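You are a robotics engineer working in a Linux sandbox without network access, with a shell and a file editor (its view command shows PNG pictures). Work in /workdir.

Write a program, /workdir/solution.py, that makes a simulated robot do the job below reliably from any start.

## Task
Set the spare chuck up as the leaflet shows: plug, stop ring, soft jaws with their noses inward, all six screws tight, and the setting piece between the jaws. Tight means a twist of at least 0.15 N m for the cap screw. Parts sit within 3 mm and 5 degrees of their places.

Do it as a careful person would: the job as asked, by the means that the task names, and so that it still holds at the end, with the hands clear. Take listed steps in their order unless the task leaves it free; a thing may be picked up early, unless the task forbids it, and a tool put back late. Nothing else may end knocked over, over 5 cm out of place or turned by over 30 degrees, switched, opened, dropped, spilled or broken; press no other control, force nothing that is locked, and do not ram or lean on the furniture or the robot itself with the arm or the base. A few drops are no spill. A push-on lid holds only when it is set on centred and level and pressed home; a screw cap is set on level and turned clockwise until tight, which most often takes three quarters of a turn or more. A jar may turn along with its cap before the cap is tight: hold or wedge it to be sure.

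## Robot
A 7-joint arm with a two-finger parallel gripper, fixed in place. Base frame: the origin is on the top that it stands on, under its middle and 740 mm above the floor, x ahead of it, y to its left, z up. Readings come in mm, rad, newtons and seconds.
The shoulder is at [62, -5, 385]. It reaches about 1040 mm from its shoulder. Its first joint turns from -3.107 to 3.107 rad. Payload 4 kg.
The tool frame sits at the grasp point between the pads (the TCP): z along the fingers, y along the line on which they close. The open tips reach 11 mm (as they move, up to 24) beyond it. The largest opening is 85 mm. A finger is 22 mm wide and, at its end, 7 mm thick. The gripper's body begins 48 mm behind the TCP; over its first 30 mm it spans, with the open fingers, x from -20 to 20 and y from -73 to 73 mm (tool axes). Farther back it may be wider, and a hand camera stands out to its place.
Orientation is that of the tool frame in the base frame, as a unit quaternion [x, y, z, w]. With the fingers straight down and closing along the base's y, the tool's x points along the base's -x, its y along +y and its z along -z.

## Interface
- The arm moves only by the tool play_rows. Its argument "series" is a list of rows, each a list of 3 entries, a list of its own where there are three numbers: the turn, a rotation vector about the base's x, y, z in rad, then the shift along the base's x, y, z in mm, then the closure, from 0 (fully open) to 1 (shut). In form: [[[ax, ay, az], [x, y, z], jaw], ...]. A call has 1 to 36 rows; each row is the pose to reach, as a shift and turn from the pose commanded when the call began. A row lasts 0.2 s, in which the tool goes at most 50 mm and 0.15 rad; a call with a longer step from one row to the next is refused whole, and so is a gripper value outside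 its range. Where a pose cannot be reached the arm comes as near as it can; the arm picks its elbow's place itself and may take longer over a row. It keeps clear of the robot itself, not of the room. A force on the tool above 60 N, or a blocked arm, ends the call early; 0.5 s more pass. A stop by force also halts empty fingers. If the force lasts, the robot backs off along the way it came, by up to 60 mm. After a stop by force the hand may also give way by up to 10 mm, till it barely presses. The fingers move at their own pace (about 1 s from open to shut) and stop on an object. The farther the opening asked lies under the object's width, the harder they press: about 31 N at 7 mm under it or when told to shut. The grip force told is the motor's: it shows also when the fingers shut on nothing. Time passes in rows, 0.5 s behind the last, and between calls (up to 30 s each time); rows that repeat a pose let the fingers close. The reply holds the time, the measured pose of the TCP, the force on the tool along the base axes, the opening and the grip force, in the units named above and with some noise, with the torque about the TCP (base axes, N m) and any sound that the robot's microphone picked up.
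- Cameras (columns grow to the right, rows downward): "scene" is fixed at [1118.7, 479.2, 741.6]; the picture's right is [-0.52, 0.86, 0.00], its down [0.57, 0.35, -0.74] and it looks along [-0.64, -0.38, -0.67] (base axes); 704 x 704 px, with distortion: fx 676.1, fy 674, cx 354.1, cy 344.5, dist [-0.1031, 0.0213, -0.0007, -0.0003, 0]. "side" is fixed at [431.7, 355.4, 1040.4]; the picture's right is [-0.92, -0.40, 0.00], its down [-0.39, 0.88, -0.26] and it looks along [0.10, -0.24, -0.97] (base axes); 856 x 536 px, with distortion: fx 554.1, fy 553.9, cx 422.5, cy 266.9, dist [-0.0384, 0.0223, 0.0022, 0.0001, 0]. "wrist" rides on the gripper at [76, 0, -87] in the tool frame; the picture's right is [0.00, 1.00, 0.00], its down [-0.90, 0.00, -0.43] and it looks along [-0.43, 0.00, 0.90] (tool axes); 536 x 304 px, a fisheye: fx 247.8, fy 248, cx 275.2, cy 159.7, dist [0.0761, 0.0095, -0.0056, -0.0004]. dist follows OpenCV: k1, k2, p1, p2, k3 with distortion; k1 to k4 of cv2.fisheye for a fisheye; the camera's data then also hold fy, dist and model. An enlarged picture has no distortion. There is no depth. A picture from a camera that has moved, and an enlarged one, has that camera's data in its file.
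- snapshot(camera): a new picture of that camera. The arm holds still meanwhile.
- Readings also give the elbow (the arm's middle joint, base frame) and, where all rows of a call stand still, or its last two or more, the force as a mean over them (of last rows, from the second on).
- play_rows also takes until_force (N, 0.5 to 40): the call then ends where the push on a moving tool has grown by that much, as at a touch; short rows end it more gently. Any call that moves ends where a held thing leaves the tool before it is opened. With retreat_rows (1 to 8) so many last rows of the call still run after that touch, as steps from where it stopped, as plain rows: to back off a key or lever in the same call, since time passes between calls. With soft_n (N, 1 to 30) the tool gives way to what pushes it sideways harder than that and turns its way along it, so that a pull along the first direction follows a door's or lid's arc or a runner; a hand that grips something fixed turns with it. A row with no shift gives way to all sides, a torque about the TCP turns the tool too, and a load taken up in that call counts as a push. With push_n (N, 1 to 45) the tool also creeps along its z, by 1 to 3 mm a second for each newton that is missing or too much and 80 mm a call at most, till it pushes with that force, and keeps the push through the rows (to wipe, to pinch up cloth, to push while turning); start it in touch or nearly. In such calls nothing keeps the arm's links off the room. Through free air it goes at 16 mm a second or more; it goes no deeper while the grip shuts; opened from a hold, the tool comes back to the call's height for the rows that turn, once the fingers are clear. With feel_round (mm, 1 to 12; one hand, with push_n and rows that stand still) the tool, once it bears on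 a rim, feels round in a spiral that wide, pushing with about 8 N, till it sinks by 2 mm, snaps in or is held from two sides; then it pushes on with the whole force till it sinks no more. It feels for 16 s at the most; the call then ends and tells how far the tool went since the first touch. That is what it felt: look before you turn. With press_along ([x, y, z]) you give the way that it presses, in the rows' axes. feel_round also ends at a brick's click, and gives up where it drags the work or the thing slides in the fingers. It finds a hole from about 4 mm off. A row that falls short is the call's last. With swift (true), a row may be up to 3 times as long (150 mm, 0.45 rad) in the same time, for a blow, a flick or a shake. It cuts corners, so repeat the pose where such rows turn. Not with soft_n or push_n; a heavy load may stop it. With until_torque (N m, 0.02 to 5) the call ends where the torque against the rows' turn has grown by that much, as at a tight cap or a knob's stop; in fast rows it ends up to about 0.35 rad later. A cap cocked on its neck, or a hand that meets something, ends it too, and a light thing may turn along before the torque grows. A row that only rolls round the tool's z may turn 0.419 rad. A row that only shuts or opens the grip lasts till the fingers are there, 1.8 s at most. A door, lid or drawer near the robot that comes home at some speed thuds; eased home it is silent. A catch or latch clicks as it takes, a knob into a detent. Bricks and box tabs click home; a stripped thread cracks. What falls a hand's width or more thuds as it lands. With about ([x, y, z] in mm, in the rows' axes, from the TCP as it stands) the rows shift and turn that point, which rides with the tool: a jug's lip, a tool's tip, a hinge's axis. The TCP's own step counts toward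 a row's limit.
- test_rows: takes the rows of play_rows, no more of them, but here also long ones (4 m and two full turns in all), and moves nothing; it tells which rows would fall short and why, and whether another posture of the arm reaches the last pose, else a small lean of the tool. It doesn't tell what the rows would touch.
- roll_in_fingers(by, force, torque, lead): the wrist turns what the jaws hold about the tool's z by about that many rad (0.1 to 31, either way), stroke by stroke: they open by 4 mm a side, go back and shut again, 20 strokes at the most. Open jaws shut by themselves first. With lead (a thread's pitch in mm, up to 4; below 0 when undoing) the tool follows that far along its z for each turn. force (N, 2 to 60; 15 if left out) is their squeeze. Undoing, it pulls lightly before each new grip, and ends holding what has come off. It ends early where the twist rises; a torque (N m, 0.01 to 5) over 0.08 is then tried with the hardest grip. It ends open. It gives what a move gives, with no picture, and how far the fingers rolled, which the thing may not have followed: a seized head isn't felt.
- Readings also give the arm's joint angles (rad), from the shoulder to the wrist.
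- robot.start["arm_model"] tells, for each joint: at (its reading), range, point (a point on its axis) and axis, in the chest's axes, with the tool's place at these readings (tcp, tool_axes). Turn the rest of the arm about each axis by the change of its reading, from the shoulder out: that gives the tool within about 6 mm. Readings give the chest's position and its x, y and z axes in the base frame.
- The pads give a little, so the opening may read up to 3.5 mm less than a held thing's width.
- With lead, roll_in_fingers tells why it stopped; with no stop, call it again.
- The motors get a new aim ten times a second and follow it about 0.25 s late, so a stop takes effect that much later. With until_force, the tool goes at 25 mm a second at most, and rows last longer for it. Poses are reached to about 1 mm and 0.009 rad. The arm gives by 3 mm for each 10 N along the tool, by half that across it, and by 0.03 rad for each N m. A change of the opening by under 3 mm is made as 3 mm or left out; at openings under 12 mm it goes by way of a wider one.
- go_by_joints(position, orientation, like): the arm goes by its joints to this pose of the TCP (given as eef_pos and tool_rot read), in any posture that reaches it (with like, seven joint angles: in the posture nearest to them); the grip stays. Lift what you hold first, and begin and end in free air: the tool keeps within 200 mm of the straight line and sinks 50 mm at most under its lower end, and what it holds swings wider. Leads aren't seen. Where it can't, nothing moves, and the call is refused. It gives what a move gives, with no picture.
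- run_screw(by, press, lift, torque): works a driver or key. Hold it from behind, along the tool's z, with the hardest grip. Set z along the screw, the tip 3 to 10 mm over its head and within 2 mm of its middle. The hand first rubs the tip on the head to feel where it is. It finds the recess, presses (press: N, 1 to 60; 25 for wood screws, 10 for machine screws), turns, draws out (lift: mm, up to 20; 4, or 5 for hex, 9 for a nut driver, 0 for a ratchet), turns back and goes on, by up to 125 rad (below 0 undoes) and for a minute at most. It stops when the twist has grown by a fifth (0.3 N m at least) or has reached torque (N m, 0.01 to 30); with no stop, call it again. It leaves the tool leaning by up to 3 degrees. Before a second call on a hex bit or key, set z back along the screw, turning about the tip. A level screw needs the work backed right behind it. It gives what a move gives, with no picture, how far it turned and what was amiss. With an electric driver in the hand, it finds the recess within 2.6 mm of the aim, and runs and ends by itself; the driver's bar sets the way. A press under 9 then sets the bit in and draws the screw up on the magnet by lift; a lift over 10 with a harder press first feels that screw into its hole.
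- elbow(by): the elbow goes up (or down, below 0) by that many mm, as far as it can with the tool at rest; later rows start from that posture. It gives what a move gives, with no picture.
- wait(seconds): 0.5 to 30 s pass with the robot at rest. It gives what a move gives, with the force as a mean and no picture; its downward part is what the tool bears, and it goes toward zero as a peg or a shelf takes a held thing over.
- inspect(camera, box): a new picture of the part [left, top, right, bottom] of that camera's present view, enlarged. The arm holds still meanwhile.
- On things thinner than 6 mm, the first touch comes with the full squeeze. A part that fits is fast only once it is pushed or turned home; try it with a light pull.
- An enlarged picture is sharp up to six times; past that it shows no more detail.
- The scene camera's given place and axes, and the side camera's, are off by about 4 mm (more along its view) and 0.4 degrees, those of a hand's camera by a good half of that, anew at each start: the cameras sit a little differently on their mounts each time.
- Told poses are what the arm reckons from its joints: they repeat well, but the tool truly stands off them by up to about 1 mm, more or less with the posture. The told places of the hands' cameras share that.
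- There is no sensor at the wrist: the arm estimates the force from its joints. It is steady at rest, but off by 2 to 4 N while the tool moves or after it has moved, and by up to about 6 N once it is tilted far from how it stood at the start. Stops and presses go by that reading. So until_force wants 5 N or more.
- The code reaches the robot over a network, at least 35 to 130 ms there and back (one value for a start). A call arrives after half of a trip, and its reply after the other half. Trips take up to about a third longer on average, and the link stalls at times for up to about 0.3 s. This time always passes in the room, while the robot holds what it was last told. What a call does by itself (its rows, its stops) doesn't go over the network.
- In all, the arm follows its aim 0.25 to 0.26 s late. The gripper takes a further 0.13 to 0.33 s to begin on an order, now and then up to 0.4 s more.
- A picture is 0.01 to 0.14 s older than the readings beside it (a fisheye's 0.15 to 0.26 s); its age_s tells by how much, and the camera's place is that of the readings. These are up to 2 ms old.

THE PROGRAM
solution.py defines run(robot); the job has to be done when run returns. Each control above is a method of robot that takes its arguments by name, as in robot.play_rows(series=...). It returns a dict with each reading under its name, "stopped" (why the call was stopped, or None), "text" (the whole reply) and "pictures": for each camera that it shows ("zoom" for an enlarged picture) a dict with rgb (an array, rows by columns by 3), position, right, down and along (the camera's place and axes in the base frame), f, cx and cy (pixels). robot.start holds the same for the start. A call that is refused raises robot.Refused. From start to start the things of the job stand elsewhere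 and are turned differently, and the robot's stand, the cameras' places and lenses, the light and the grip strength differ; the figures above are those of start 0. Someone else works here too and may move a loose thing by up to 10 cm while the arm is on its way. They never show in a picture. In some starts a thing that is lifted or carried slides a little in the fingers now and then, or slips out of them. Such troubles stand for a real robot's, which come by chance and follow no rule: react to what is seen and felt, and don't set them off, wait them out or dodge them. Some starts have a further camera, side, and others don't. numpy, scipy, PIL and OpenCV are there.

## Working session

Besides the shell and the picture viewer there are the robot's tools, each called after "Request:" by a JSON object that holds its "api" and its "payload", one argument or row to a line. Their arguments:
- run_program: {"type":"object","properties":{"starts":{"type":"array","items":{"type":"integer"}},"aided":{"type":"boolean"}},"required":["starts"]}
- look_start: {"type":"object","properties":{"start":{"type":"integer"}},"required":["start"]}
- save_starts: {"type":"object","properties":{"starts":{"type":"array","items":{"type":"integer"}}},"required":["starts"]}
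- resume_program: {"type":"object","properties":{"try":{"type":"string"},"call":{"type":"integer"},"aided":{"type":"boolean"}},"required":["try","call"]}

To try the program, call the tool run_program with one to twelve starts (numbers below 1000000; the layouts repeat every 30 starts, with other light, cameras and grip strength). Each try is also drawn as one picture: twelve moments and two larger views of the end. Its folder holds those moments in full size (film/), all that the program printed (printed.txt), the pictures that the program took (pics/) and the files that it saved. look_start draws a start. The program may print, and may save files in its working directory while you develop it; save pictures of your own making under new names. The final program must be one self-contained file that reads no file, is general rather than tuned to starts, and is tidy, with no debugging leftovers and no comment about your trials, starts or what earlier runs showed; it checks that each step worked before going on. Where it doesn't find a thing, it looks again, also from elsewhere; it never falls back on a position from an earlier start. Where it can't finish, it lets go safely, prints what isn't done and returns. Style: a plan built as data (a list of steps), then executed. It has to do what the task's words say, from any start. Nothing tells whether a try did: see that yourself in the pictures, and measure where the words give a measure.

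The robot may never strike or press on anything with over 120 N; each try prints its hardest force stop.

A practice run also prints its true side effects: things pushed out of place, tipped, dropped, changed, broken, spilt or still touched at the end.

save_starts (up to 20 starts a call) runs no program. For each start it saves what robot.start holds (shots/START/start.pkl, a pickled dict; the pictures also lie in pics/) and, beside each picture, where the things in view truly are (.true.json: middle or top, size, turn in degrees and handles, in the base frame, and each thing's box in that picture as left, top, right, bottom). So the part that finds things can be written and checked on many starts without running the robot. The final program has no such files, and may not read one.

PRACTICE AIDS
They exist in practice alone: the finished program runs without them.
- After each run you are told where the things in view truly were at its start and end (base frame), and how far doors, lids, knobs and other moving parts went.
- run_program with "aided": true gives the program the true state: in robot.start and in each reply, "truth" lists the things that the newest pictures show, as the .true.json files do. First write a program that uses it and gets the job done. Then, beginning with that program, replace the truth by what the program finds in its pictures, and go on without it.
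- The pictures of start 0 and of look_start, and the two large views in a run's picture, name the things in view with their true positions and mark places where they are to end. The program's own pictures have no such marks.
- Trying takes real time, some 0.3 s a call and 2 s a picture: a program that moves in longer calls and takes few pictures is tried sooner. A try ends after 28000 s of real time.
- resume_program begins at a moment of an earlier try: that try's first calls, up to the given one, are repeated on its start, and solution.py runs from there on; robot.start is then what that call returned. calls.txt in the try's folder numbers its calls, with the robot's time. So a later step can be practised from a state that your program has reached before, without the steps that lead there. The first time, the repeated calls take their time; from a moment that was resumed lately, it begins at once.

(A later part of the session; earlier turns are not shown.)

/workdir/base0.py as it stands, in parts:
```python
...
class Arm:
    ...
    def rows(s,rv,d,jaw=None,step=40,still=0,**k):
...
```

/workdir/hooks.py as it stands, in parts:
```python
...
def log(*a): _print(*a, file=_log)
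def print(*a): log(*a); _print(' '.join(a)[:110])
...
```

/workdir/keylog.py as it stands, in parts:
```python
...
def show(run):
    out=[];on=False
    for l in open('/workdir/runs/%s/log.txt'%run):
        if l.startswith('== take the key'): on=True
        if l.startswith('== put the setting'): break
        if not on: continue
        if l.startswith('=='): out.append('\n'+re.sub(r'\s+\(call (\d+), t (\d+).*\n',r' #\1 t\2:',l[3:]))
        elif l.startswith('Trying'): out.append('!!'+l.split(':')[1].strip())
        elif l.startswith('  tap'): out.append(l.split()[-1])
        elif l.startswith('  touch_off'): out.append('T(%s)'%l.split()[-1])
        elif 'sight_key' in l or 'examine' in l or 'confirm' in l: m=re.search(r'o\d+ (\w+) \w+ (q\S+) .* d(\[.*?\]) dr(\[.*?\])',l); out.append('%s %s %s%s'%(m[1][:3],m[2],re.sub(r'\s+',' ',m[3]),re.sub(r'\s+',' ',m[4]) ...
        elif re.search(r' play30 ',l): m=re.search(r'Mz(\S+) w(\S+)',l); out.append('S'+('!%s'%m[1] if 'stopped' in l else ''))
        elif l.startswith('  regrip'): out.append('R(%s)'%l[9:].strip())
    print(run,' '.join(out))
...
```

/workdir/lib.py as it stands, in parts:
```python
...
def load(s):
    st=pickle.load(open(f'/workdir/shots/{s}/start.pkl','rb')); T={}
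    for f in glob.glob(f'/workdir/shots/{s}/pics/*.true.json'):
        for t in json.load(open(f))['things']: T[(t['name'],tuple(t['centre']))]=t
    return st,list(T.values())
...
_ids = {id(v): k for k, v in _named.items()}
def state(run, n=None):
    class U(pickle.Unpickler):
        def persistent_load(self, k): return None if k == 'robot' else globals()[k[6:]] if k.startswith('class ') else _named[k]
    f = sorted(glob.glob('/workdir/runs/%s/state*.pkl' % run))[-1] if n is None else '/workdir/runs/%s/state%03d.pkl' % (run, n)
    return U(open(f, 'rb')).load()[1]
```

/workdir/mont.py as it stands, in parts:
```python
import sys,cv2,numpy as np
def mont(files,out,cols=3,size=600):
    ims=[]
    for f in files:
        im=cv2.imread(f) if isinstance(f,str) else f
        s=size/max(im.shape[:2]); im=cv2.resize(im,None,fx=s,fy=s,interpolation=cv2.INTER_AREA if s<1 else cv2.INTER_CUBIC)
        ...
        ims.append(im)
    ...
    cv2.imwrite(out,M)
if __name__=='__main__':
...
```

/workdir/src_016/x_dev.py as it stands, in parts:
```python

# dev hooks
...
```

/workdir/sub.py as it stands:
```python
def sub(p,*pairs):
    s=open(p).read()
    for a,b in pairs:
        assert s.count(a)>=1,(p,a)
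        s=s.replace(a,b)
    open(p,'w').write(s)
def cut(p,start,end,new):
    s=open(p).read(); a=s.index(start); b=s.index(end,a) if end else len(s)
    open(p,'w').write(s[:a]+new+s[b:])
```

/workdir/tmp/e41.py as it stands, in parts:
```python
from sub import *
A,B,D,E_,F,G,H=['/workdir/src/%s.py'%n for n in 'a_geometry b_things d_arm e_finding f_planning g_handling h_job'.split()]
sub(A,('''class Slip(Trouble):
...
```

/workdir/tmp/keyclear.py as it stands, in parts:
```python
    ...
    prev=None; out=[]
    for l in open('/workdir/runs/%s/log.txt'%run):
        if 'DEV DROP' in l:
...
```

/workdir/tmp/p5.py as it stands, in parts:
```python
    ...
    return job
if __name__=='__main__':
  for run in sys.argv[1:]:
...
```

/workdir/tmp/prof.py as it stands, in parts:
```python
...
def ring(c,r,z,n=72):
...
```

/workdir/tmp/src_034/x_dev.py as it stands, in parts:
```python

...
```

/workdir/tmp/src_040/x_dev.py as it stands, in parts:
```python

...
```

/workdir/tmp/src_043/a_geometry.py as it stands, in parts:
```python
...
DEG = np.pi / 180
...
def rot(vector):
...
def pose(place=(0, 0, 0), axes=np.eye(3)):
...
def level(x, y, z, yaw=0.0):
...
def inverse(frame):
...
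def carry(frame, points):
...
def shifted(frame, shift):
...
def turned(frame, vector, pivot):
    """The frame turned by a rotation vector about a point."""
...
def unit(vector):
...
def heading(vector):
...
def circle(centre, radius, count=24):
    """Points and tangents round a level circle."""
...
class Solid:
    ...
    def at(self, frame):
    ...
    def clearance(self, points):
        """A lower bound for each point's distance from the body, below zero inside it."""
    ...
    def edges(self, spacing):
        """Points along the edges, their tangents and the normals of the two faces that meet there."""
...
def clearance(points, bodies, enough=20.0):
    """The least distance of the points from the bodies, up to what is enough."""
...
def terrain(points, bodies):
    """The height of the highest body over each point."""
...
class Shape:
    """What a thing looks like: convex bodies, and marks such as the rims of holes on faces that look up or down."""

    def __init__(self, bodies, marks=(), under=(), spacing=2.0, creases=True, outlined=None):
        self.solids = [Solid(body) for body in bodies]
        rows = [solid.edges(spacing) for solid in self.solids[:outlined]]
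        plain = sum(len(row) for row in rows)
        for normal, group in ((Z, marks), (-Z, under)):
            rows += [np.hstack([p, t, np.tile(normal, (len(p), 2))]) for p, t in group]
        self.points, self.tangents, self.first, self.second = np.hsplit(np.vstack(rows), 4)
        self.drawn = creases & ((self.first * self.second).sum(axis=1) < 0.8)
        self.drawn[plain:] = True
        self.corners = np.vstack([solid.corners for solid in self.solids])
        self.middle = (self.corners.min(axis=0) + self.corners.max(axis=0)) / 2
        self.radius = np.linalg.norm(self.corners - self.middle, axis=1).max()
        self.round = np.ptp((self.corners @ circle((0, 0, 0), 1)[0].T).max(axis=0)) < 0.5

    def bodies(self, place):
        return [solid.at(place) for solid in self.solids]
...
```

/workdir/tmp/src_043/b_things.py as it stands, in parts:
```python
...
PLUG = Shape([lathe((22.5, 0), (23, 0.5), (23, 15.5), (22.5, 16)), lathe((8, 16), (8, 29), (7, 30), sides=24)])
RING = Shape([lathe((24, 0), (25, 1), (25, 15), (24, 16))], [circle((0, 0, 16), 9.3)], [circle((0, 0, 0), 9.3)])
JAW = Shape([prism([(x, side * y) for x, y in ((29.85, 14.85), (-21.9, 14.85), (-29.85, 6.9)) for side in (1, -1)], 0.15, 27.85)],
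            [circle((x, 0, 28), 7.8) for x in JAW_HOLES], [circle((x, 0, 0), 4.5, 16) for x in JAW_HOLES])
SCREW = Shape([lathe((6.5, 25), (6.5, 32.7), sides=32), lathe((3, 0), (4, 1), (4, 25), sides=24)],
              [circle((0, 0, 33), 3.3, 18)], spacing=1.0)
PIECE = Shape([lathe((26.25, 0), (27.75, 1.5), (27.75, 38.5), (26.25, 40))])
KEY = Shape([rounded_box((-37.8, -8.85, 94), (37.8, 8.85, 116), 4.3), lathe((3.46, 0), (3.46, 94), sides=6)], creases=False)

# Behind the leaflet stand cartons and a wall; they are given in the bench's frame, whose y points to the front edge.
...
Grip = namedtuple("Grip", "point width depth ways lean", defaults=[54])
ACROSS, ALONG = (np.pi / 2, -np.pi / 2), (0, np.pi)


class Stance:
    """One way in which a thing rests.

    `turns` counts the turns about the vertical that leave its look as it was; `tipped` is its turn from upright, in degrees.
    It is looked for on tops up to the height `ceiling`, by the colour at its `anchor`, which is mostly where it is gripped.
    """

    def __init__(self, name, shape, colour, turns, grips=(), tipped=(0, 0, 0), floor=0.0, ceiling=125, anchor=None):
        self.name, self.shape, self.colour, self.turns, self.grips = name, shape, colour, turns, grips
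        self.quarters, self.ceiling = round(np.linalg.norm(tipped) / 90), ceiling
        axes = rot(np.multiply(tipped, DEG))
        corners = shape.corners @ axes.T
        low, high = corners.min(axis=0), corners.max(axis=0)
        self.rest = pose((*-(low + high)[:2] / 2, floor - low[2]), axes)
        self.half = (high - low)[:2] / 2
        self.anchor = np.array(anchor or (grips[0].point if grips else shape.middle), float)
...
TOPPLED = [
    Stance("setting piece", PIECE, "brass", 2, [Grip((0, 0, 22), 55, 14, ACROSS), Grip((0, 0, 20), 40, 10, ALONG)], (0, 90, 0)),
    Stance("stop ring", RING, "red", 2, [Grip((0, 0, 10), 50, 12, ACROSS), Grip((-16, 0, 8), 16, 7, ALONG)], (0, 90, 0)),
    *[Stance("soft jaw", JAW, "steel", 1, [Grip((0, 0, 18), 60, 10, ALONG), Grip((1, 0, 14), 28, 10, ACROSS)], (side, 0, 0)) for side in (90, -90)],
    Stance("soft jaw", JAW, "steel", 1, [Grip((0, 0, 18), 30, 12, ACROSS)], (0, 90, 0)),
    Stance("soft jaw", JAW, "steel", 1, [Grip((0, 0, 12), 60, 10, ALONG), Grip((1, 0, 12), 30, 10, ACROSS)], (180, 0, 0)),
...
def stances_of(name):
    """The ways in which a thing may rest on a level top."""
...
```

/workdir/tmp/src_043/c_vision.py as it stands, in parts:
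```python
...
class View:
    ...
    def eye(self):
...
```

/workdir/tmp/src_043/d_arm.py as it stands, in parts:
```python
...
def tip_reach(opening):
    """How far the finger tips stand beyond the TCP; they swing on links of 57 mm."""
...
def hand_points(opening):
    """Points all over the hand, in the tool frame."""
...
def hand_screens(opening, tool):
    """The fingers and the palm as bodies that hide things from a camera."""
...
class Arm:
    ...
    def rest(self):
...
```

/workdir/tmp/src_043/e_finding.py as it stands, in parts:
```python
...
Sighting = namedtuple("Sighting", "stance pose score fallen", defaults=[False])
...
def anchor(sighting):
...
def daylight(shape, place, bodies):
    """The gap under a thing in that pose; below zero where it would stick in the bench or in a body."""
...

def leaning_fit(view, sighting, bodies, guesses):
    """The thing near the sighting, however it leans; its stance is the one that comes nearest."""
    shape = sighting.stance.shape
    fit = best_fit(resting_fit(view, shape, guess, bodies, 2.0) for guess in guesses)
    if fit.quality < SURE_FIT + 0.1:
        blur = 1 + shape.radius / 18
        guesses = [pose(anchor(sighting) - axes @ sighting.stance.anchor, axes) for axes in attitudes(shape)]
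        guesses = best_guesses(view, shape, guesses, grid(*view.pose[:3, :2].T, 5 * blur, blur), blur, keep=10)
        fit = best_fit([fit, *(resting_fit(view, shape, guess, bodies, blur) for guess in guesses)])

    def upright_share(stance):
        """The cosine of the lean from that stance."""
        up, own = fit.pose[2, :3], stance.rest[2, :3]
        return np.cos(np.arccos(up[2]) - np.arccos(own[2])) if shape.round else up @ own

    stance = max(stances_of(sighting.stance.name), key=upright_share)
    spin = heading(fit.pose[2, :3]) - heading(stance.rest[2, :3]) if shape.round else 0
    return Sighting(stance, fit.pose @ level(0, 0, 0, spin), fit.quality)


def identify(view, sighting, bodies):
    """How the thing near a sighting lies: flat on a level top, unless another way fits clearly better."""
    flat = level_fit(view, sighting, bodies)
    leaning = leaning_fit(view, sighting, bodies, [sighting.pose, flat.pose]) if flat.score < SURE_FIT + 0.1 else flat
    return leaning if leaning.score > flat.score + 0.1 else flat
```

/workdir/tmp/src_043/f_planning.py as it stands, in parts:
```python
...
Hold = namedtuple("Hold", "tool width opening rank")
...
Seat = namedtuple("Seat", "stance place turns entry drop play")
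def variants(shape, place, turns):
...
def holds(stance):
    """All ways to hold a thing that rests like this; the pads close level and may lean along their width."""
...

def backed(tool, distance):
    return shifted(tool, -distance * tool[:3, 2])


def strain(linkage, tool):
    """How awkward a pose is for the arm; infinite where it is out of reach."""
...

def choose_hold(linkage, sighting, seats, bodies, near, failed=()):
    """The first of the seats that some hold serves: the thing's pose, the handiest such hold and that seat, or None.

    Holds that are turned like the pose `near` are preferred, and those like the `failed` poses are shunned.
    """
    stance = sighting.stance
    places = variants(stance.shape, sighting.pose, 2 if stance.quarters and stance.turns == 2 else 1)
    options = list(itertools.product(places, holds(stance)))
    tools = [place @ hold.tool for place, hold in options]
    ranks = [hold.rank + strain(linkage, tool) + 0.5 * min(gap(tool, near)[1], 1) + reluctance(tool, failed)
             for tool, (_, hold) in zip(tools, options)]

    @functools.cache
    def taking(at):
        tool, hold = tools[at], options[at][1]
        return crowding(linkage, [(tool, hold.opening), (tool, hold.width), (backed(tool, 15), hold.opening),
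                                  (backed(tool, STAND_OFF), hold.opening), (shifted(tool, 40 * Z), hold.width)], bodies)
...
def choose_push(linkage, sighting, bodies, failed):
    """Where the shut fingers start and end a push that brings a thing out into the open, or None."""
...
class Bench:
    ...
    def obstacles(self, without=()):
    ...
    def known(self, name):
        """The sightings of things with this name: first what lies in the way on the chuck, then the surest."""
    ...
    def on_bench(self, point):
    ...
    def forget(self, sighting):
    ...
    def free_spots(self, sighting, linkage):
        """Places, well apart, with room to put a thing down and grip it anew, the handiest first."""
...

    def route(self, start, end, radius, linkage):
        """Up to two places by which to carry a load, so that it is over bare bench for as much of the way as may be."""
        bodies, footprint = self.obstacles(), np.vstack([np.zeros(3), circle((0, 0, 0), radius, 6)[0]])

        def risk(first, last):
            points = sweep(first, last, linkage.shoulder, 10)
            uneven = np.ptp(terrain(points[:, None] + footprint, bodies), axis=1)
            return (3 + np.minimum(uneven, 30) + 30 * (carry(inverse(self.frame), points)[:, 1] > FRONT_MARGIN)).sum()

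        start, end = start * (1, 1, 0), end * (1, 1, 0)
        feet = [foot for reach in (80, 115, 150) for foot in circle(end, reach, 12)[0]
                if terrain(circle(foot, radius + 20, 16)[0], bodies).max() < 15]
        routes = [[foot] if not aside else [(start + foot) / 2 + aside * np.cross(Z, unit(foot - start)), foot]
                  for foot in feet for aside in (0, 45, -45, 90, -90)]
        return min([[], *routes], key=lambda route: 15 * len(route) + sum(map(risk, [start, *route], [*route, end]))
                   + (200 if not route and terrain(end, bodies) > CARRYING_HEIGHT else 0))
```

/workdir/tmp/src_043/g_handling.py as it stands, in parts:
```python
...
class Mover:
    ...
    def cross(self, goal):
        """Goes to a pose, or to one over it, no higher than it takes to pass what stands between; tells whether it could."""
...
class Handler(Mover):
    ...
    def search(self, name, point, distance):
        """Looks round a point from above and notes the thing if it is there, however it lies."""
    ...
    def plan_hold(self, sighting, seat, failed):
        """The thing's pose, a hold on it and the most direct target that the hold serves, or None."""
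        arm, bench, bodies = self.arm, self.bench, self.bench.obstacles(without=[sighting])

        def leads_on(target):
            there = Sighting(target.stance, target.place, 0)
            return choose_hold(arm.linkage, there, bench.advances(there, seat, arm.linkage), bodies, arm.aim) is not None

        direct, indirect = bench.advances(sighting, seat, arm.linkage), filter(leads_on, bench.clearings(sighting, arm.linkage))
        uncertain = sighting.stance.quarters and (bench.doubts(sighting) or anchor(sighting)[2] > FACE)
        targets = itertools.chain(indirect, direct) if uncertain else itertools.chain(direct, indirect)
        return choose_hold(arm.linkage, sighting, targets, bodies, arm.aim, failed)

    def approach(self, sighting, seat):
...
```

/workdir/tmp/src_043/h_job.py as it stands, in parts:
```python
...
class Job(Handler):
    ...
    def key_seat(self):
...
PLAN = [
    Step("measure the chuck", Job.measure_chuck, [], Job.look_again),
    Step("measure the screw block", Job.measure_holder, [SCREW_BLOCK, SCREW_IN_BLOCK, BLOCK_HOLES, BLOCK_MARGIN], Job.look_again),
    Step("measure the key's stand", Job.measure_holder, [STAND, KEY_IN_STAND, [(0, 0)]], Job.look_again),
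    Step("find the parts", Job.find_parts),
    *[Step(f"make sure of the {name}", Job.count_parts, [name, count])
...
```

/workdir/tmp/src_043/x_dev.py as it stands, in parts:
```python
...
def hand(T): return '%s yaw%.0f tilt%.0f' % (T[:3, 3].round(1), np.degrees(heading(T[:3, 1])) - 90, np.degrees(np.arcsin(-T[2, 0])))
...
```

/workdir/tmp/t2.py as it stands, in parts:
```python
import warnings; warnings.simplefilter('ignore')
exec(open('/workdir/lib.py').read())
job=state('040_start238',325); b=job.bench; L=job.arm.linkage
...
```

View /workdir/tmp/m.jpg

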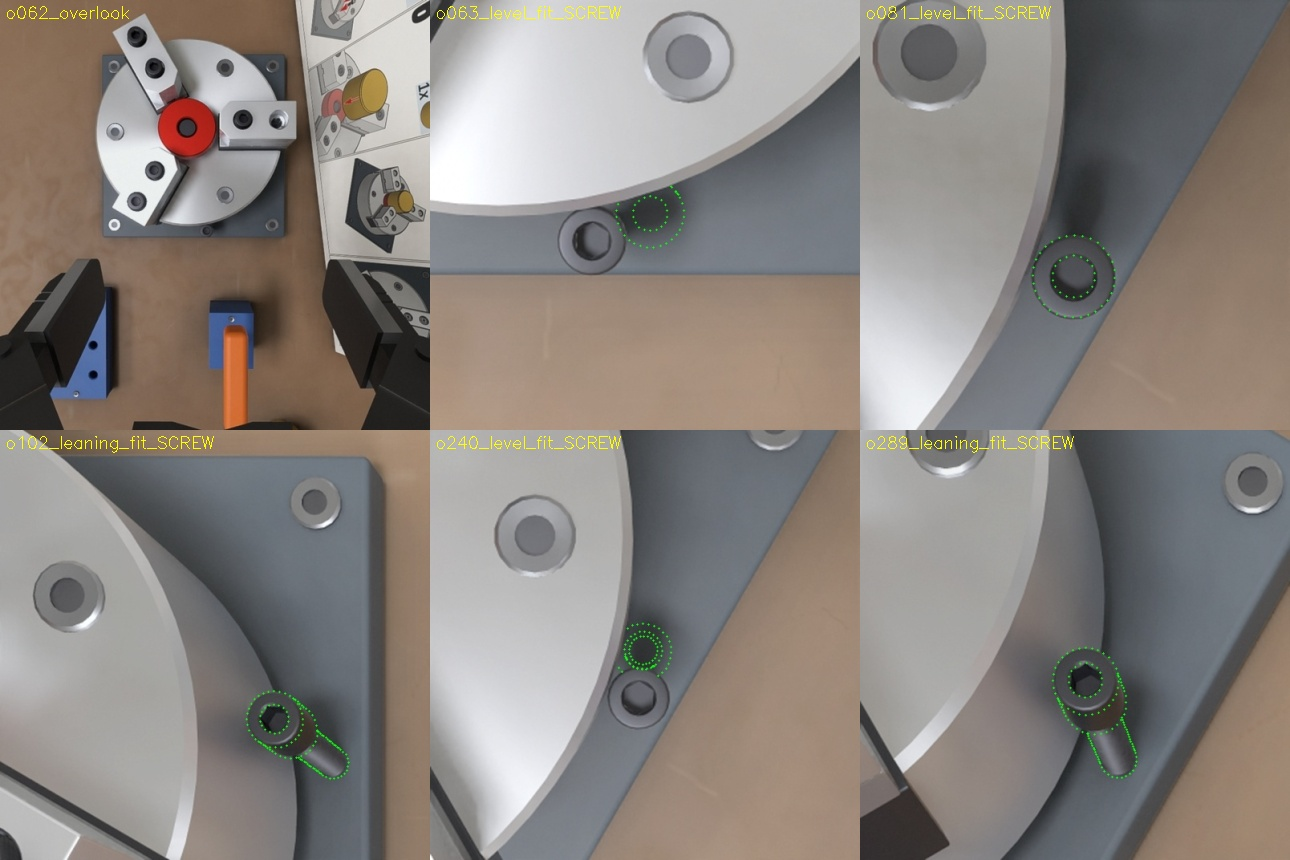

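```bash
cd /workdir; which gcc cc g++ clang tcc; python3 -c "import numba" 2>&1; python3 -c "import numpy, scipy; print(numpy.__version__, scipy.__version__)"; grep "^==" runs/043_start301/log.txt | sed -n '9,30p' | cut -c1-70;  grep "^==" runs/043_start314/log.txt | sed -n '9,22p' | cut -c1-70
```

```text
Traceback (most recent call last):
  File "<string>", line 1, in <module>
    import numba
ModuleNotFoundError: No module named 'numba'
2.3.5 1.16.1
== put the plug in the bore  (call 20, t 37, wall 93)
== put the stop ring on the plug  (call 36, t 75, wall 145)
== put the stop ring on the plug  (call 43, t 87, wall 159)
== set soft jaw 1, nose inward  (call 65, t 116, wall 204)
== set soft jaw 2, nose inward  (call 82, t 140, wall 244)
== set soft jaw 3, nose inward  (call 101, t 164, wall 281)
== put in screw 1  (call 119, t 193, wall 331)
== put in screw 2  (call 137, t 219, wall 369)
== put in screw 3  (call 154, t 243, wall 406)
== put in screw 4  (call 171, t 266, wall 438)
== put in screw 5  (call 188, t 288, wall 471)
== put in screw 6  (call 204, t 310, wall 504)
== take the key  (call 222, t 335, wall 545)
== tighten screw 1  (call 235, t 360, wall 579)
== tighten screw 2  (call 277, t 496, wall 759)
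== tighten screw 3  (call 320, t 638, wall 964)
== tighten screw 4  (call 365, t 783, wall 1164)
== tighten screw 5  (call 410, t 927, wall 1349)
== tighten screw 6  (call 447, t 1058, wall 1505)
== put the key back in its stand  (call 497, t 1211, wall 1715)
== put the setting piece between the jaws  (call 504, t 1224, wall 173
== take the hand clear  (call 521, t 1248, wall 1764)
== put the plug in the bore  (call 20, t 37, wall 91)
== put the stop ring on the plug  (call 38, t 91, wall 160)
== set soft jaw 1, nose inward  (call 56, t 136, wall 217)
== set soft jaw 2, nose inward  (call 73, t 157, wall 252)
== set soft jaw 3, nose inward  (call 92, t 184, wall 291)
== put in screw 1  (call 111, t 214, wall 340)
== put in screw 2  (call 129, t 247, wall 386)
== put in screw 3  (call 147, t 275, wall 426)
== put in screw 4  (call 164, t 300, wall 460)
== put in screw 5  (call 182, t 326, wall 494)
== put in screw 6  (call 199, t 349, wall 526)
== take the key  (call 218, t 374, wall 561)
== tighten screw 1  (call 231, t 401, wall 593)
== tighten screw 2  (call 267, t 528, wall 764)which: no gcc in (/usr/local/sbin:/usr/local/bin:/usr/sbin:/usr/bin:/sbin:/bin)
which: no cc in (/usr/local/sbin:/usr/local/bin:/usr/sbin:/usr/bin:/sbin:/bin)
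which: no g++ in (/usr/local/sbin:/usr/local/bin:/usr/sbin:/usr/bin:/sbin:/bin)
which: no clang in (/usr/local/sbin:/usr/local/bin:/usr/sbin:/usr/bin:/sbin:/bin)
which: no tcc in (/usr/local/sbin:/usr/local/bin:/usr/sbin:/usr/bin:/sbin:/bin)
```

```bash
mkdir -p /workdir/mc; cd /workdir; cat > mc/drop.py <<'E'
# offline: drop things into the modelled scene and save where they come to rest (bench frame)
import warnings; warnings.simplefilter('ignore')
exec(open('/workdir/lib.py').read())
CASES={'plug':(20,PLUG),'stop ring':(43,RING),'soft jaw':(101,JAW),'screw':(171,SCREW),'key':(235,KEY),'setting piece':(504,PIECE)}
def field(bodies):
    lo=np.array([-400,-220,-6.]); n=np.array([350,240,80]); F=np.zeros((*n,4),np.float32); F[...,2]=1; F[...,3]=(lo[2]+2*np.arange(n[2]))
    for b in bodies:
        a=np.clip(((b.low-6-lo)/2).astype(int),0,n); e=np.clip(((b.high+8-lo)/2).astype(int),0,n)
        if (e<=a).any(): continue
        pl=b.planes[b.planes[:,2]>-.99] if b.low[2]<1 else b.planes
        for i in range(a[0],e[0]):
            P=lo+2*np.stack(np.meshgrid([i],np.arange(a[1],e[1]),np.arange(a[2],e[2]),indexing='ij'),-1)[0]
            h=P@pl[:,:3].T+pl[:,3]; k=h.argmax(-1); d=h.max(-1); S=F[i,a[1]:e[1],a[2]:e[2]]; m=d<S[...,3]
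            S[m]=np.c_[pl[k[m],:3],d[m]]
    return lo,n,F.reshape(-1,4)
def simulate(shape,bodies,N,rng,starts):
    lo,n,F=field(bodies)
    pts=np.vstack([s.edges(5)[:,:3] for s in shape.solids]+[shape.corners])
    keep=[0]; d=np.linalg.norm(pts-pts[0],axis=1)
    while len(keep)<130: keep.append(d.argmax()); d=np.minimum(d,np.linalg.norm(pts-pts[keep[-1]],axis=1))
    pts=pts[keep]
    if shape in (JAW,): pts=np.vstack([pts,shape.corners])
    u=rng.uniform(shape.corners.min(0),shape.corners.max(0),(40000,3)); w=np.zeros(len(u))
    for k,s in enumerate(shape.solids): w=np.maximum(w,(s.clearance(u)<0)*(5 if shape is KEY and k else 1))
    com=(w@u)/w.sum(); u=u-com; I=(w@(u**2).sum(1)*np.eye(3)-(u*w[:,None]).T@u)/w.sum(); Ii=np.linalg.inv(I)
    if shape.round: com[:2]=0
    pts=(pts-com).astype(np.float32)
    x=starts+com*Z; R=(Rotation.from_rotvec(rng.normal(0,.12,(N,3)))*Rotation.from_rotvec(rng.uniform(0,7,(N,1))*Z)).as_matrix()
    v=rng.normal(0,90,(N,3))*(1,1,0); om=rng.normal(0,3,(N,3)); dt=.001; mu=rng.uniform(.3,.8,N); ar=np.arange(N)
    def mv(A,b): return np.einsum('nij,nj->ni',A,b)
    for it in range(1500):
        x0,R0=x.copy(),R.copy(); v[:,2]-=9810*dt; x=x+v*dt; R=Rotation.from_rotvec(om*dt).as_matrix()@R
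        r=pts@R.transpose(0,2,1); g=(x[:,None]+r-lo)/2; gi=np.clip(np.rint(g),0,n-1).astype(int)
        f=F[(gi[...,0]*n[1]+gi[...,1])*n[2]+gi[...,2]]; dist=f[...,3]+2*((g-gi)*f[...,:3]).sum(-1)
        K=np.argpartition(dist,24,axis=1)[:,:24]; r=r[ar[:,None],K]; nn=f[ar[:,None],K,:3]; dist=dist[ar[:,None],K]; p0=x0[:,None]+pts[K]@R0.transpose(0,2,1)
        W=R@Ii@R.transpose(0,2,1); dx=np.zeros((N,3)); dw=np.zeros((N,3)); touch=dist.min(1)<.05
        for k in range(5):
            move=dx[:,None]+np.cross(dw[:,None],r); d=dist+(move*nn).sum(-1); j=d.argmin(1); dep=np.clip(-d[ar,j],0,1.5); rj,nj=r[ar,j],nn[ar,j]
            c=np.cross(rj,nj); wc=mv(W,c); lam=dep/(1+(c*wc).sum(1)); dx+=lam[:,None]*nj; dw+=lam[:,None]*wc
            s=x+rj+dx+np.cross(dw,rj)-p0[ar,j]; s-=(s*nj).sum(1)[:,None]*nj; sl=np.linalg.norm(s,axis=1); t=-s/np.maximum(sl,1e-9)[:,None]
            c=np.cross(rj,t); wc=mv(W,c); lt=np.minimum(sl/(1+(c*wc).sum(1)),mu*lam); dx+=lt[:,None]*t; dw+=lt[:,None]*wc
        x=x+dx; R=Rotation.from_rotvec(dw).as_matrix()@R
        v=(x-x0)/dt; om=Rotation.from_matrix(R@R0.transpose(0,2,1)).as_rotvec()/dt
        damp=np.where(touch,.996 if it<700 else .97 if it>1200 else .99,1)[:,None]; v*=damp; om*=damp
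    return np.array([pose(p-A@com,A) for p,A in zip(x,R)]), np.linalg.norm(v,axis=1)
if __name__=='__main__':
  for name in sys.argv[1:]:
    call,shape=CASES[name]; job=state('043_start301',call); b=job.bench; rng=np.random.default_rng(1); N=400
    own=b.known(name)[:1]; inv=inverse(b.frame)
    bodies=[s.at(inv) for s in b.bodies(without=own)]
    home={'screw':(-215,125),'key':(-200,-40),'setting piece':(-310,-40)}.get(name,(230,40))
    t=rng.uniform(0,1,(N,1)); P=(1-t)*np.array(home)+rng.normal(0,38,(N,2))
    a=rng.uniform(0,7,N); ring=np.c_[np.cos(a),np.sin(a)]*rng.uniform(60,150,(N,1)); P[::3]=ring[::3]; P=np.c_[P,np.zeros(N)]
    fp=np.vstack([np.zeros(3)]+[circle((0,0,0),r,12)[0] for r in np.linspace(3,min(shape.radius,40)+3,5)])
    P[:,2]=np.maximum(terrain(P[:,None]+fp,bodies).max(1)+12,np.where(np.linalg.norm(P,axis=1)<140,rng.uniform(60,135,N),rng.uniform(52,72,N)))
    t0=time.time(); T,sp=simulate(shape,bodies,N,rng,P)
    pickle.dump((P,T,sp),open('/workdir/mc/%s.pkl'%name.replace(' ','_'),'wb'))
    tips=np.degrees(np.arccos(T[:,2,2].clip(-1,1)))
    print(name,'%.0fs'%(time.time()-t0),'moving',(sp>8).sum(),'tips',np.histogram(tips,[0,5,20,60,80,95,120,150,181])[0],'front',(T[:,1,3]>240).sum(),flush=True)
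E
(python3 mc/drop.py screw plug 'soft jaw' > mc/a.txt 2>&1 & python3 mc/drop.py key 'stop ring' 'setting piece' > mc/b.txt 2>&1; wait); cat mc/a.txt mc/b.txt
```

```text
screw 11s moving 1 tips [  5   0  15   8 362   7   1   2] front 8
plug 10s moving 2 tips [132  94  68   1  21   1  80   3] front 5
soft jaw 9s moving 1 tips [181  35  14   3  90   9   0  68] front 9
key 12s moving 5 tips [  0   0   7 101 241  25  22   4] front 9
stop ring 10s moving 2 tips [124  84  84   2  15   2  13  76] front 5
setting piece 10s moving 1 tips [127  37  12   3 124   3   0  94] front 6
```

```bash
cd /workdir; cat > mc/cover.py <<'E'
import warnings; warnings.simplefilter('ignore')
exec(open('/workdir/lib.py').read())
STEP={'plug':'put the plug','stop ring':'put the stop ring','soft jaw':'set soft jaw 3','screw':'put in screw 4','key':'tighten screw 1','setting piece':'put the setting'}
def setup(run,name):
    import re
    line=[l for l in open('/workdir/runs/%s/log.txt'%run) if l.startswith('== '+STEP[name])][0]
    job=state(run,int(re.search(r'call (\d+)',line)[1])); job.load=None; job.tried=[]; b=job.bench
    for s in b.known(name)[:1]: b.forget(s)
    if name=='key': seat=job.key_seat._replace(turns=24)
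    else:
        seat=[s for s in PLAN if s.what.startswith(STEP[name])][0].arguments[0]; seat=seat._replace(place=job.chuck@seat.place)
    return job,seat
def sighting(name,T):
    shape=stances_of(name)[0].shape
    def sh(st):
        up,own=T[2,:3],st.rest[2,:3]
        return np.cos(np.arccos(up[2].clip(-1,1))-np.arccos(own[2])) if shape.round else up@own
    st=max(stances_of(name),key=sh); spin=heading(T[2,:3])-heading(st.rest[2,:3]) if shape.round else 0
    return Sighting(st,T@level(0,0,0,spin),1.8,True),np.degrees(np.arccos(np.clip(sh(st),-1,1)))
def cases(name,job):
    P,TT,sp=pickle.load(open('/workdir/mc/%s.pkl'%name.replace(' ','_'),'rb')); b=job.bench
    ref=state('043_start301',20); 
    for i,T in enumerate(TT):
        s,lean=sighting(name,b.frame@T)
        if sp[i]>8 or not b.on_bench(anchor(s)) or daylight(s.stance.shape,s.pose,b.bodies())<-3 or daylight(s.stance.shape,s.pose,b.bodies())>3: continue
        if np.linalg.norm(T[:2,3])<30 and T[2,3]<110 and name in('plug','stop ring'): continue
        yield i,s,lean,carry(T,s.stance.shape.middle)
if __name__=='__main__':
    run=sys.argv[1]; most=int(sys.argv[2])
    for name in sys.argv[3:]:
        job,seat=setup(run,name); b=job.bench; res={}; t0=time.time()
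        for i,s,lean,mid in itertools.islice(cases(name,job),most):
            b.loose.append(s); r=job.plan_hold(s,seat,[])
            out='hold' if r else 'push' if choose_push(job.arm.linkage,s,b.obstacles(without=[s]),[]) else 'none'
            b.forget(s); res[i]=(out,_ids[id(s.stance)],round(lean),mid.round().astype(int).tolist())
        pickle.dump(res,open('/workdir/mc/res_%s_%s.pkl'%(run,name.replace(' ','_')),'wb'))
        print(name,{k:sum(v[0]==k for v in res.values()) for k in('hold','push','none')},'%.0fs'%(time.time()-t0))
        print('   none:','; '.join('%d %s %d° %s'%(i,v[1].replace('TOPPLED','T'),v[2],v[3]) for i,v in list((i,v) for i,v in res.items() if v[0]=='none')[:12]),flush=True)
E
(timeout 560 python3 mc/cover.py 043_start301 200 screw plug 'soft jaw' > mc/a.txt 2>&1 & timeout 560 python3 mc/cover.py 043_start301 200 key 'stop ring' 'setting piece' > mc/b.txt 2>&1; wait); cat mc/a.txt mc/b.txt
```

```text
screw {'hold': 167, 'push': 20, 'none': 13} 447s
   none: 1 T9 6° [-7, -15, 90]; 13 T9 0° [-108, 57, 5]; 23 T9 0° [-26, -41, 76]; 29 T9 18° [18, 36, 80]; 39 T9 0° [-112, -18, 6]; 45 T9 0° [13, 44, 75]; 107 T9 0° [-280, -65, 5]; 134 T11 41° [-27, -7, 84]; 139 T9 0° [-118, 2, 5]; 153 T9 0° [73, -148, 5]; 162 T9 0° [-108, -29, 5]; 170 T9 0° [-191, 86, 6]
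key {'hold': 90, 'push': 22, 'none': 88} 520s
   none: 1 T13 101° [-13, -28, 93]; 4 T13 101° [-166, 78, 12]; 7 T13 94° [-233, -107, 6]; 8 T10 85° [-164, -8, 22]; 9 T13 113° [-148, -46, 33]; 11 T10 39° [0, -167, 39]; 16 T13 94° [-167, -24, 6]; 18 T13 116° [-80, -64, 63]; 19 T13 106° [-142, -39, 17]; 20 T13 128° [-92, -16, 62]; 21 T10 8° [-56, -95, 13]; 25 T10 26° [-37, -3, 85]
```

```bash
cd /workdir; cat > tmp/e44.py <<'E'
from sub import *
A,B,D,E_,F,G,H=['/workdir/src/%s.py'%n for n in 'a_geometry b_things d_arm e_finding f_planning g_handling h_job'.split()]
sub(A,('''    """What a thing looks like: convex bodies, and marks such as the rims of holes on faces that look up or down."""

    def __init__(self, bodies, marks=(), under=(), spacing=2.0, creases=True, outlined=None):''',
'''    """What a thing looks like: convex bodies, and marks such as the rims of holes on faces that look up or down.

    Half a turn about the axis `symmetry` leaves its look as it was.
    """

    def __init__(self, bodies, marks=(), under=(), spacing=2.0, creases=True, outlined=None, symmetry=0 * Z):'''),
('''.max(axis=0)) < 0.5
''','''.max(axis=0)) < 0.5
        self.half_turn = turned(pose(), np.pi * symmetry, self.middle)
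'''))
sub(B,('[circle((0, 0, 0), 9.3)])','[circle((0, 0, 0), 9.3)], symmetry=X)'),
('(26.25, 40))])','(26.25, 40))], symmetry=X)'),
('''sides=6)], creases=False)''','''sides=6)],
            creases=False, symmetry=Z)'''),
('''ACROSS, ALONG = (np.pi / 2, -np.pi / 2), (0, np.pi)
''','''ACROSS, ALONG = (np.pi / 2, -np.pi / 2), (0, np.pi)

# However a thing leans, the pads can close on `point` across `width`, along `axis` or, where that is None, from any side
# of its z. Their ends go beyond that point by one of the `reaches`.
Pinch = namedtuple("Pinch", "point axis width reaches")
PINCHES = {
    "screw": [Pinch((0, 0, 29), None, 13, (5, 2.5)), Pinch((0, 0, 16.5), Z, 33, (3, 0.5)),
              *[Pinch((0, 0, z), None, 8, (2.5,)) for z in (14, 4)]],
    "plug": [Pinch((0, 0, 8), None, 46, (4,)), Pinch((0, 0, 25), None, 16, (3,)), Pinch((0, 0, 8), Z, 16, (-10, -15)),
             Pinch((0, 0, 15), Z, 30, (3,))],
    "stop ring": [Pinch((0, 0, 8), None, 50, (4,)), Pinch((0, 0, 8), Z, 16, (-10, -16))],
    "soft jaw": [*[Pinch((x, 0, 14), axis, width, (2, -6)) for x in (0, -14, 18) for axis, width in ((Y, 30), (Z, 28))],
                 Pinch((0, 0, 14), X, 60, (2, -4))],
    "setting piece": [*[Pinch((0, 0, z), None, 55, (4,)) for z in (20, 8, 32)], Pinch((0, 0, 20), Z, 40, (0, -14))],
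    "key": [*[Pinch((x, 0, 105), axis, width, (6, 1)) for x in (0, 24, -24) for axis, width in ((Y, 18), (Z, 22))],
            Pinch((0, 0, 105), X, 76, (6, 1)), *[Pinch((0, 0, z), None, 6.5, (2.5,)) for z in (78, 55, 32)]],
}
'''))
cut(E_,'''
    def upright_share(stance):''','def identify(','''    return Sighting(*nearest_stance(sighting.stance.name, fit.pose), fit.quality)


''')
sub(E_,('def leaning_fit(','''def nearest_stance(name, place):
    """The stance from which a thing in this pose leans least, and the pose of the same look that goes with it."""
    options = []
    for stance in stances_of(name):
        for alike in (place, place @ stance.shape.half_turn):
            spin = heading(alike[2, :3]) - heading(stance.rest[2, :3]) if stance.shape.round else 0
            options.append((stance, alike @ level(0, 0, 0, spin)))
    return max(options, key=lambda option: option[1][2, :3] @ option[0].rest[2, :3])


def leaning_fit('''))
sub(F,('def backed(tool','''def makeshift_holds(sighting):
    """Ways to hold a thing as it leans, with any part of the pads: good enough to bring it into the open."""
    found, down, outline = [], -sighting.pose[2, :3], sighting.stance.shape.points[::2]
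    for rank, pinch in enumerate(PINCHES[sighting.stance.name]):
        fingers = hand_screens(pinch.width + 2, pose())
        for closing in circle((0, 0, 0), 1)[0] if pinch.axis is None else (pinch.axis, -pinch.axis):
            steepest = unit(down - (down @ closing) * closing)
            for degrees, aside, reach in itertools.product(range(-52, 53, 13), (0, 4, -4, 8, -8), pinch.reaches):
                along = rot(degrees * DEG * closing) @ steepest
                axes = np.c_[np.cross(closing, along), closing, along]
                tool = pose(pinch.point + axes @ (aside, 0, reach - tip_reach(pinch.width)), axes)
                if along @ down > 0.55 and clearance(carry(inverse(tool), outline), fingers, 1) > 0:
                    rating = rank + abs(aside) / 4 + 1.5 * pinch.reaches.index(reach)
                    found.append(Hold(tool, pinch.width, pinch.width + 7, rating))
    return found


def backed(tool'''),
('def choose_hold(linkage, sighting, seats, bodies, near, failed=()):','def choose_hold(linkage, sighting, seats, bodies, near, failed=(), makeshift=False):'),
('''    stance = sighting.stance
    places = variants(stance.shape, sighting.pose, 2 if stance.quarters and stance.turns == 2 else 1)
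    options = list(itertools.product(places, holds(stance)))
''','''    stance, places = sighting.stance, [sighting.pose]
    if stance.quarters and stance.turns == 2 and not makeshift:
        places.append(sighting.pose @ stance.shape.half_turn)
    options = list(itertools.product(places, makeshift_holds(sighting) if makeshift else holds(stance)))
'''),
('    def route(self','''    def open_places(self, sighting, linkage):
        """Free spots on which a thing may be let go just as it leans."""
        corners = carry(sighting.pose, sighting.stance.shape.corners)
        foot = (*corners[:, :2].mean(axis=0), corners[:, 2].min())
        return [Seat(sighting.stance, shifted(sighting.pose, spot - foot), 24, drop, drop, 8)
                for drop, spot in itertools.product((1, 6), self.free_spots(sighting, linkage)[:3])]

    def route(self'''))
sub(G,('''        return choose_hold(arm.linkage, sighting, targets, bodies, arm.aim, failed)
''','''        return (choose_hold(arm.linkage, sighting, targets, bodies, arm.aim, failed)
                or choose_hold(arm.linkage, sighting, bench.open_places(sighting, arm.linkage), bodies, arm.aim, failed, makeshift=True))
'''))
cut('/workdir/mc/cover.py','def sighting(','def cases','''def sighting(name,T):
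    st,T=nearest_stance(name,T); return Sighting(st,T,1.8,True),np.degrees(np.arccos(np.clip(T[2,:3]@st.rest[2,:3],-1,1)))
''')
sub('/workdir/mc/cover.py',("out='hold' if r else","out=('hold' if any(r[1] is h for h in holds(s.stance)) else 'make') if r else"),("('hold','push','none')","('hold','make','push','none')"),
("print('   none:'","print('   push:','; '.join('%d %s %d° %s'%(i,v[1].replace('TOPPLED','T'),v[2],v[3]) for i,v in list((i,v) for i,v in res.items() if v[0]=='push')[:8]))\n        print('   none:'"))
E
PYTHONPATH=$PYTHONPATH:/workdir python3 tmp/e44.py; python3 - <<'E'
import warnings; warnings.simplefilter('ignore')
exec(open('/workdir/lib.py').read())
for st in TOPPLED:
    if st.quarters and st.turns==2: print(st.name, (st.rest@st.shape.half_turn@inverse(st.rest)).round(2)[:3].tolist())
E
(python3 mc/cover.py 043_start301 200 screw plug 'soft jaw' > mc/a.txt 2>&1 & python3 mc/cover.py 043_start301 200 key 'stop ring' 'setting piece' > mc/b.txt 2>&1; wait); cat mc/a.txt mc/b.txt
```

```text
setting piece [[-1.0, 0.0, -0.0, 0.0], [-0.0, -1.0, -0.0, 0.0], [-0.0, 0.0, 1.0, 0.0]]
stop ring [[-1.0, 0.0, -0.0, 0.0], [-0.0, -1.0, -0.0, 0.0], [-0.0, 0.0, 1.0, 0.0]]
key [[-1.0, 0.0, -0.0, 0.0], [-0.0, -1.0, 0.0, -0.0], [0.0, 0.0, 1.0, 0.0]]
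Still running in the background as job /tmp/bash_jobs.1000/4fffa4f93525 (pid 12858).
```

```bash
cd /workdir; cat mc/a.txt mc/b.txt
```

```text
screw {'hold': 167, 'make': 15, 'push': 9, 'none': 9} 415s
   push: 9 T9 0° [-154, -26, 5]; 14 T9 0° [-148, 106, 6]; 78 T9 0° [61, -86, 15]; 117 T9 0° [-9, -111, 6]; 127 T9 0° [-194, 126, 26]; 144 T9 0° [75, 67, 15]; 179 T9 0° [-9, -111, 5]; 193 T9 0° [-47, 85, 15]
   none: 13 T9 0° [-108, 57, 5]; 23 T9 0° [-26, -41, 76]; 39 T9 0° [-112, -18, 6]; 45 T9 0° [13, 44, 75]; 107 T9 0° [-280, -65, 5]; 134 T11 41° [-27, -7, 84]; 139 T9 0° [-118, 2, 5]; 170 T9 0° [-191, 86, 6]; 189 T9 0° [-163, -34, 5]
plug {'hold': 174, 'make': 24, 'push': 0, 'none': 2} 91s
   push: 
   none: 67 T7 2° [16, -154, 15]; 81 T7 1° [58, -143, 16]
key {'hold': 187, 'make': 13, 'push': 0, 'none': 0} 158s
   push: 
   none: 
stop ring {'hold': 190, 'make': 6, 'push': 1, 'none': 3} 149s
   push: 120 RING_UP 0° [140, -17, 8]
   none: 97 RING_UP 10° [140, -143, 12]; 135 RING_UP 41° [-7, -168, 22]; 231 T1 29° [-23, -180, 25]
setting piece {'hold': 194, 'make': 5, 'push': 1, 'none': 0} 132s
   push: 61 PIECE_UP 0° [-256, -36, 20]
   none: 
```

```bash
cd /workdir; cat > mc/why.py <<'E'
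src=open('/workdir/mc/cover.py').read().split("if __name__")[0]; exec(src)
run,name=sys.argv[1:3]; ids=[int(a) for a in sys.argv[3:]]
job,seat=setup(run,name); b=job.bench; L=job.arm.linkage
for i,s,lean,mid in cases(name,job):
    if i not in ids: continue
    B=b.obstacles(); rows=[]; hs=makeshift_holds(s)
    for h in hs:
        tool=s.pose@h.tool
        P=hand_points(h.opening); W=carry(tool,P); c=min(clearance(W,B,10),W[:,2].min())
        if c>-6:
            cs=[min(clearance(carry(t,hand_points(o)),B,10),carry(t,hand_points(o))[:,2].min()) for t,o in [(tool,h.opening),(tool,h.width),(backed(tool,15),h.opening),(backed(tool,45),h.opening),(shifted(tool,40*Z),h.width)]]
            rows.append((min(cs),cs,h,tool))
    rows.sort(key=lambda r:-r[0])
    print(i,mid,'axis',(inverse(b.frame)@s.pose)[:3,2],len(hs),'holds')
    for c,cs,h,tool in rows[:3]:
        W=carry(tool,hand_points(h.opening)); d=np.array([x.clearance(W) for x in B]+[W[:,2]]); k,j=np.unravel_index(d.argmin(),d.shape)
        print('    w%.0f'%h.width,np.array(cs).round(1),'strain %.1f'%strain(L,tool),hand(tool),'body',k,'pt',hand_points(h.opening)[j].round())
print([(k,carry(inverse(b.frame),(x.low+x.high)/2).round().astype(int).tolist()) for k,x in enumerate(b.obstacles())])
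E
python3 mc/why.py 043_start301 screw 13 39 139 189 107 170 23 45 134 9 14 117
```

```text
9 [-153.65  -25.64    5.48] axis [-0.99 -0.03  0.1 ] 1968 holds
    w8 [ 0.7  0.6  0.2  1.  10. ] strain 5.5 [380.5 -35.1  27.4] yaw2 tilt-26 body 35 pt [-11.  -8.  24.]
    w8 [-0.3 -0.3 10.  10.   8. ] strain 3.3 [375.2 -35.2  27.4] yaw2 tilt-13 body 30 pt [ 64. -15. -82.]
    w8 [-0.9 -0.1 -0.1  0.6  0.6] strain 3.0 [375.8 -29.4  26.4] yaw3 tilt-0 body 35 pt [-11.  14.  24.]
13 [-107.98   56.82    5.41] axis [-0.22 -0.97  0.1 ] 1982 holds
    w33 [-0.8 -0.9  7.   7.9 10. ] strain inf [399.5  51.5  25.7] yaw-193 tilt-52 body 11 pt [  0. -27.  22.]
    w33 [-1.  -0.3  5.5 10.  10. ] strain 1.0 [404.4  50.4  25.6] yaw-193 tilt-0 body 11 pt [ 11. -27.  18.]
    w33 [-1.  -0.2  8.  10.  10. ] strain 1.0 [404.4  50.6  28.1] yaw-193 tilt-0 body 11 pt [ 11. -27.  18.]
14 [-148.31  106.5     5.52] axis [0.36 0.93 0.1 ] 1978 holds
    w33 [ 3.2  0.7  5.4 10.  10. ] strain 1.3 [378.3  91.7  28.2] yaw-21 tilt-0 body 35 pt [-11. -27.  22.]
    w33 [ 1.4  0.7  5.4 10.  10. ] strain 1.1 [378.3  91.7  28.2] yaw-201 tilt-0 body 18 pt [ 88.  15. -82.]
    w33 [ 2.5  0.7  4.  10.  10. ] strain 2.5 [373.3  93.5  29.4] yaw-21 tilt13 body 35 pt [ 11. -27.  22.]
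23 [-25.56 -40.58  75.52] axis [-0.43 -0.9   0.1 ] 1968 holds
    w13 [-0.1  0.9  3.5 10.   9.2] strain 3.3 [479.9 -67.3  98. ] yaw-114 tilt-0 body 10 pt [11. 17. 24.]
    w13 [-0.1  0.9  3.5 10.   9.2] strain 2.0 [479.9 -67.3  98. ] yaw66 tilt0 body 10 pt [-11. -17.  24.]
    w13 [-1.4  0.9  1.8 10.   9.2] strain 3.3 [481.5 -63.6  98. ] yaw-114 tilt-0 body 19 pt [12. 22.  2.]
39 [-111.92  -17.89    5.51] axis [-0.54 -0.84  0.1 ] 1978 holds
    w13 [0.4 2.2 0.4 5.8 5.1] strain 0.3 [398.5 -41.8  28.7] yaw-123 tilt0 body 7 pt [ 19.  41. -17.]
    w13 [0.4 2.2 0.4 5.8 5.1] strain 0.6 [398.5 -41.8  28.7] yaw57 tilt-0 body 7 pt [-19. -41. -17.]
    w13 [0.4 1.3 0.4 5.8 5.1] strain 0.3 [398.5 -41.8  26.2] yaw-123 tilt0 body 7 pt [ 19.  41. -17.]
45 [12.76 43.78 75.47] axis [-0.67 -0.73  0.1 ] 1968 holds
    w8 [0.1 1.7 1.9 9.9 8.6] strain 0.2 [546.2  48.2  96.1] yaw-133 tilt0 body 17 pt [-12.  20.  -6.]
    w8 [0.1 1.7 1.9 9.9 8.6] strain 0.7 [546.2  48.2  96.1] yaw47 tilt-0 body 17 pt [ 12. -20.  -6.]
    w13 [-0.1  0.4  4.2 10.   9.8] strain 1.9 [524.9  33.7  98. ] yaw-131 tilt0 body 8 pt [-6. 17. 24.]
107 [-280.21  -64.72    5.48] axis [-0.8   0.59  0.1 ] 1968 holds
    w33 [-2.2 -2.2  0.1 10.   6.7] strain inf [243.2 -72.2  28.1] yaw-126 tilt-0 body 30 pt [ 38.  16. -92.]
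    w33 [-2.5 -2.5  0.  10.   4.2] strain inf [243.  -72.   25.7] yaw-126 tilt-0 body 30 pt [ 38.  16. -92.]
    w33 [-3.  -3.1 -2.8  8.4  7. ] strain inf [242.6 -72.7  26.9] yaw54 tilt13 body 32 pt [12. 20. -8.]
117 [  -9.46 -111.12    5.55] axis [0.95 0.3  0.1 ] 1970 holds
    w33 [0.9 0.3 3.1 3.1 3.1] strain 5.3 [ 508.2 -124.9   29.4] yaw-72 tilt-26 body 11 pt [-6. 27. 22.]
    w33 [0.  1.1 3.2 3.1 3.1] strain 1.5 [ 509.9 -129.9   28.2] yaw-72 tilt-0 body 11 pt [11. 27. 22.]
    w33 [-0.   0.2  3.1  3.   3. ] strain 1.5 [ 510.2 -129.8   25.7] yaw-72 tilt-0 body 11 pt [11. 27. 22.]
134 [-26.9   -7.4   84.32] axis [0.6  0.26 0.76] 2430 holds
    w8 [-0.4  0.5  1.5  9.5  5.2] strain inf [473.8 -25.8  94.8] yaw-157 tilt-52 body 9 pt [ -6. -14.  24.]
    w8 [-0.4  0.5  1.5  8.9  2.5] strain inf [473.8 -25.8  94.8] yaw23 tilt52 body 9 pt [ 6. 14. 24.]
    w8 [-0.4  0.1  3.6 10.   7.5] strain 2.3 [480.7 -28.5  96.6] yaw35 tilt-0 body 19 pt [-10. -38. -17.]
139 [-117.6     2.3     5.41] axis [0.89 0.45 0.1 ] 1982 holds
    w8 [ 0.3  0.3 -0.2 10.  10. ] strain 3.3 [388.4 -14.6  27.4] yaw27 tilt-13 body 18 pt [-44.  12. -81.]
    w8 [-0.7 -0.7  5.9 10.  10. ] strain 0.1 [398.1  -9.7  26.1] yaw-153 tilt-0 body 24 pt [ 88.  15. -82.]
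    w8 [-0.9 -0.1 10.  10.  10. ] strain 2.9 [393.8  -5.4  26.4] yaw-155 tilt-0 body 35 pt [-11. -14.  24.]
170 [-190.84   86.49    5.53] axis [-0.99 -0.02  0.1 ] 1968 holds
    w33 [-0.9 -0.9  3.  10.  10. ] strain 1.2 [331.4  68.8  28.2] yaw-269 tilt-0 body 34 pt [-11. -20.  18.]
    w33 [-0.9 -0.9  3.  10.  10. ] strain 1.3 [331.4  68.8  28.2] yaw-89 tilt-0 body 34 pt [11. 20. 18.]
    w33 [-0.9 -0.9  2.2 10.  10. ] strain 1.2 [331.1  68.8  25.7] yaw-269 tilt-0 body 34 pt [-11. -20.  13.]
189 [-162.89  -34.44    5.39] axis [-0.1  -0.99  0.1 ] 1978 holds
    w33 [-1.2 -1.7  6.7  9.5  1.9] strain 3.4 [369.5 -43.8  25.7] yaw-6 tilt-13 body 35 pt [-11.  27.  22.]
    w33 [-0.6 -0.8  2.9  5.7 -1.9] strain 3.2 [365.7 -43.3  26.6] yaw-6 tilt-13 body 13 pt [ 11. -27.  22.]
    w33 [-2.8 -3.2  2.3  5.6 -1.9] strain 3.2 [365.1 -43.4  24.2] yaw-6 tilt-13 body 35 pt [-11.  27.  22.]
[(0, [-520, 53, 84]), (1, [-520, 8, 35]), (2, [-460, 9, 270]), (3, [-570, 173, 650]), (4, [42, -272, 134]), (5, [4, -319, 50]), (6, [4, -544, 600]), (7, [0, 0, 40]), (8, [50, 29, 74]), (9, [-50, 29, 75]), (10, [1, -58, 75]), (11, [0, 0, 5]), (12, [-216, 124, 10]), (13, [-200, -41, 20]), (14, [0, 0, 62]), (15, [0, 0, 77]), (16, [0, 0, 78]), (17, [52, 32, 93]), (18, [-52, 31, 93]), (19, [1, -58, 93]), (20, [40, 23, 107]), (21, [40, 23, 91]), (22, [64, 38, 107]), (23, [64, 38, 91]), (24, [-40, 23, 107]), (25, [-40, 23, 91]), (26, [-184, 107, 35]), (27, [-184, 107, 18]), (28, [-184, 143, 35]), (29, [-184, 143, 18]), (30, [-200, -41, 111]), (31, [-200, -41, 53]), (32, [-312, -84, 20]), (33, [41, -256, 134]), (34, [-216, 124, 7])]
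```

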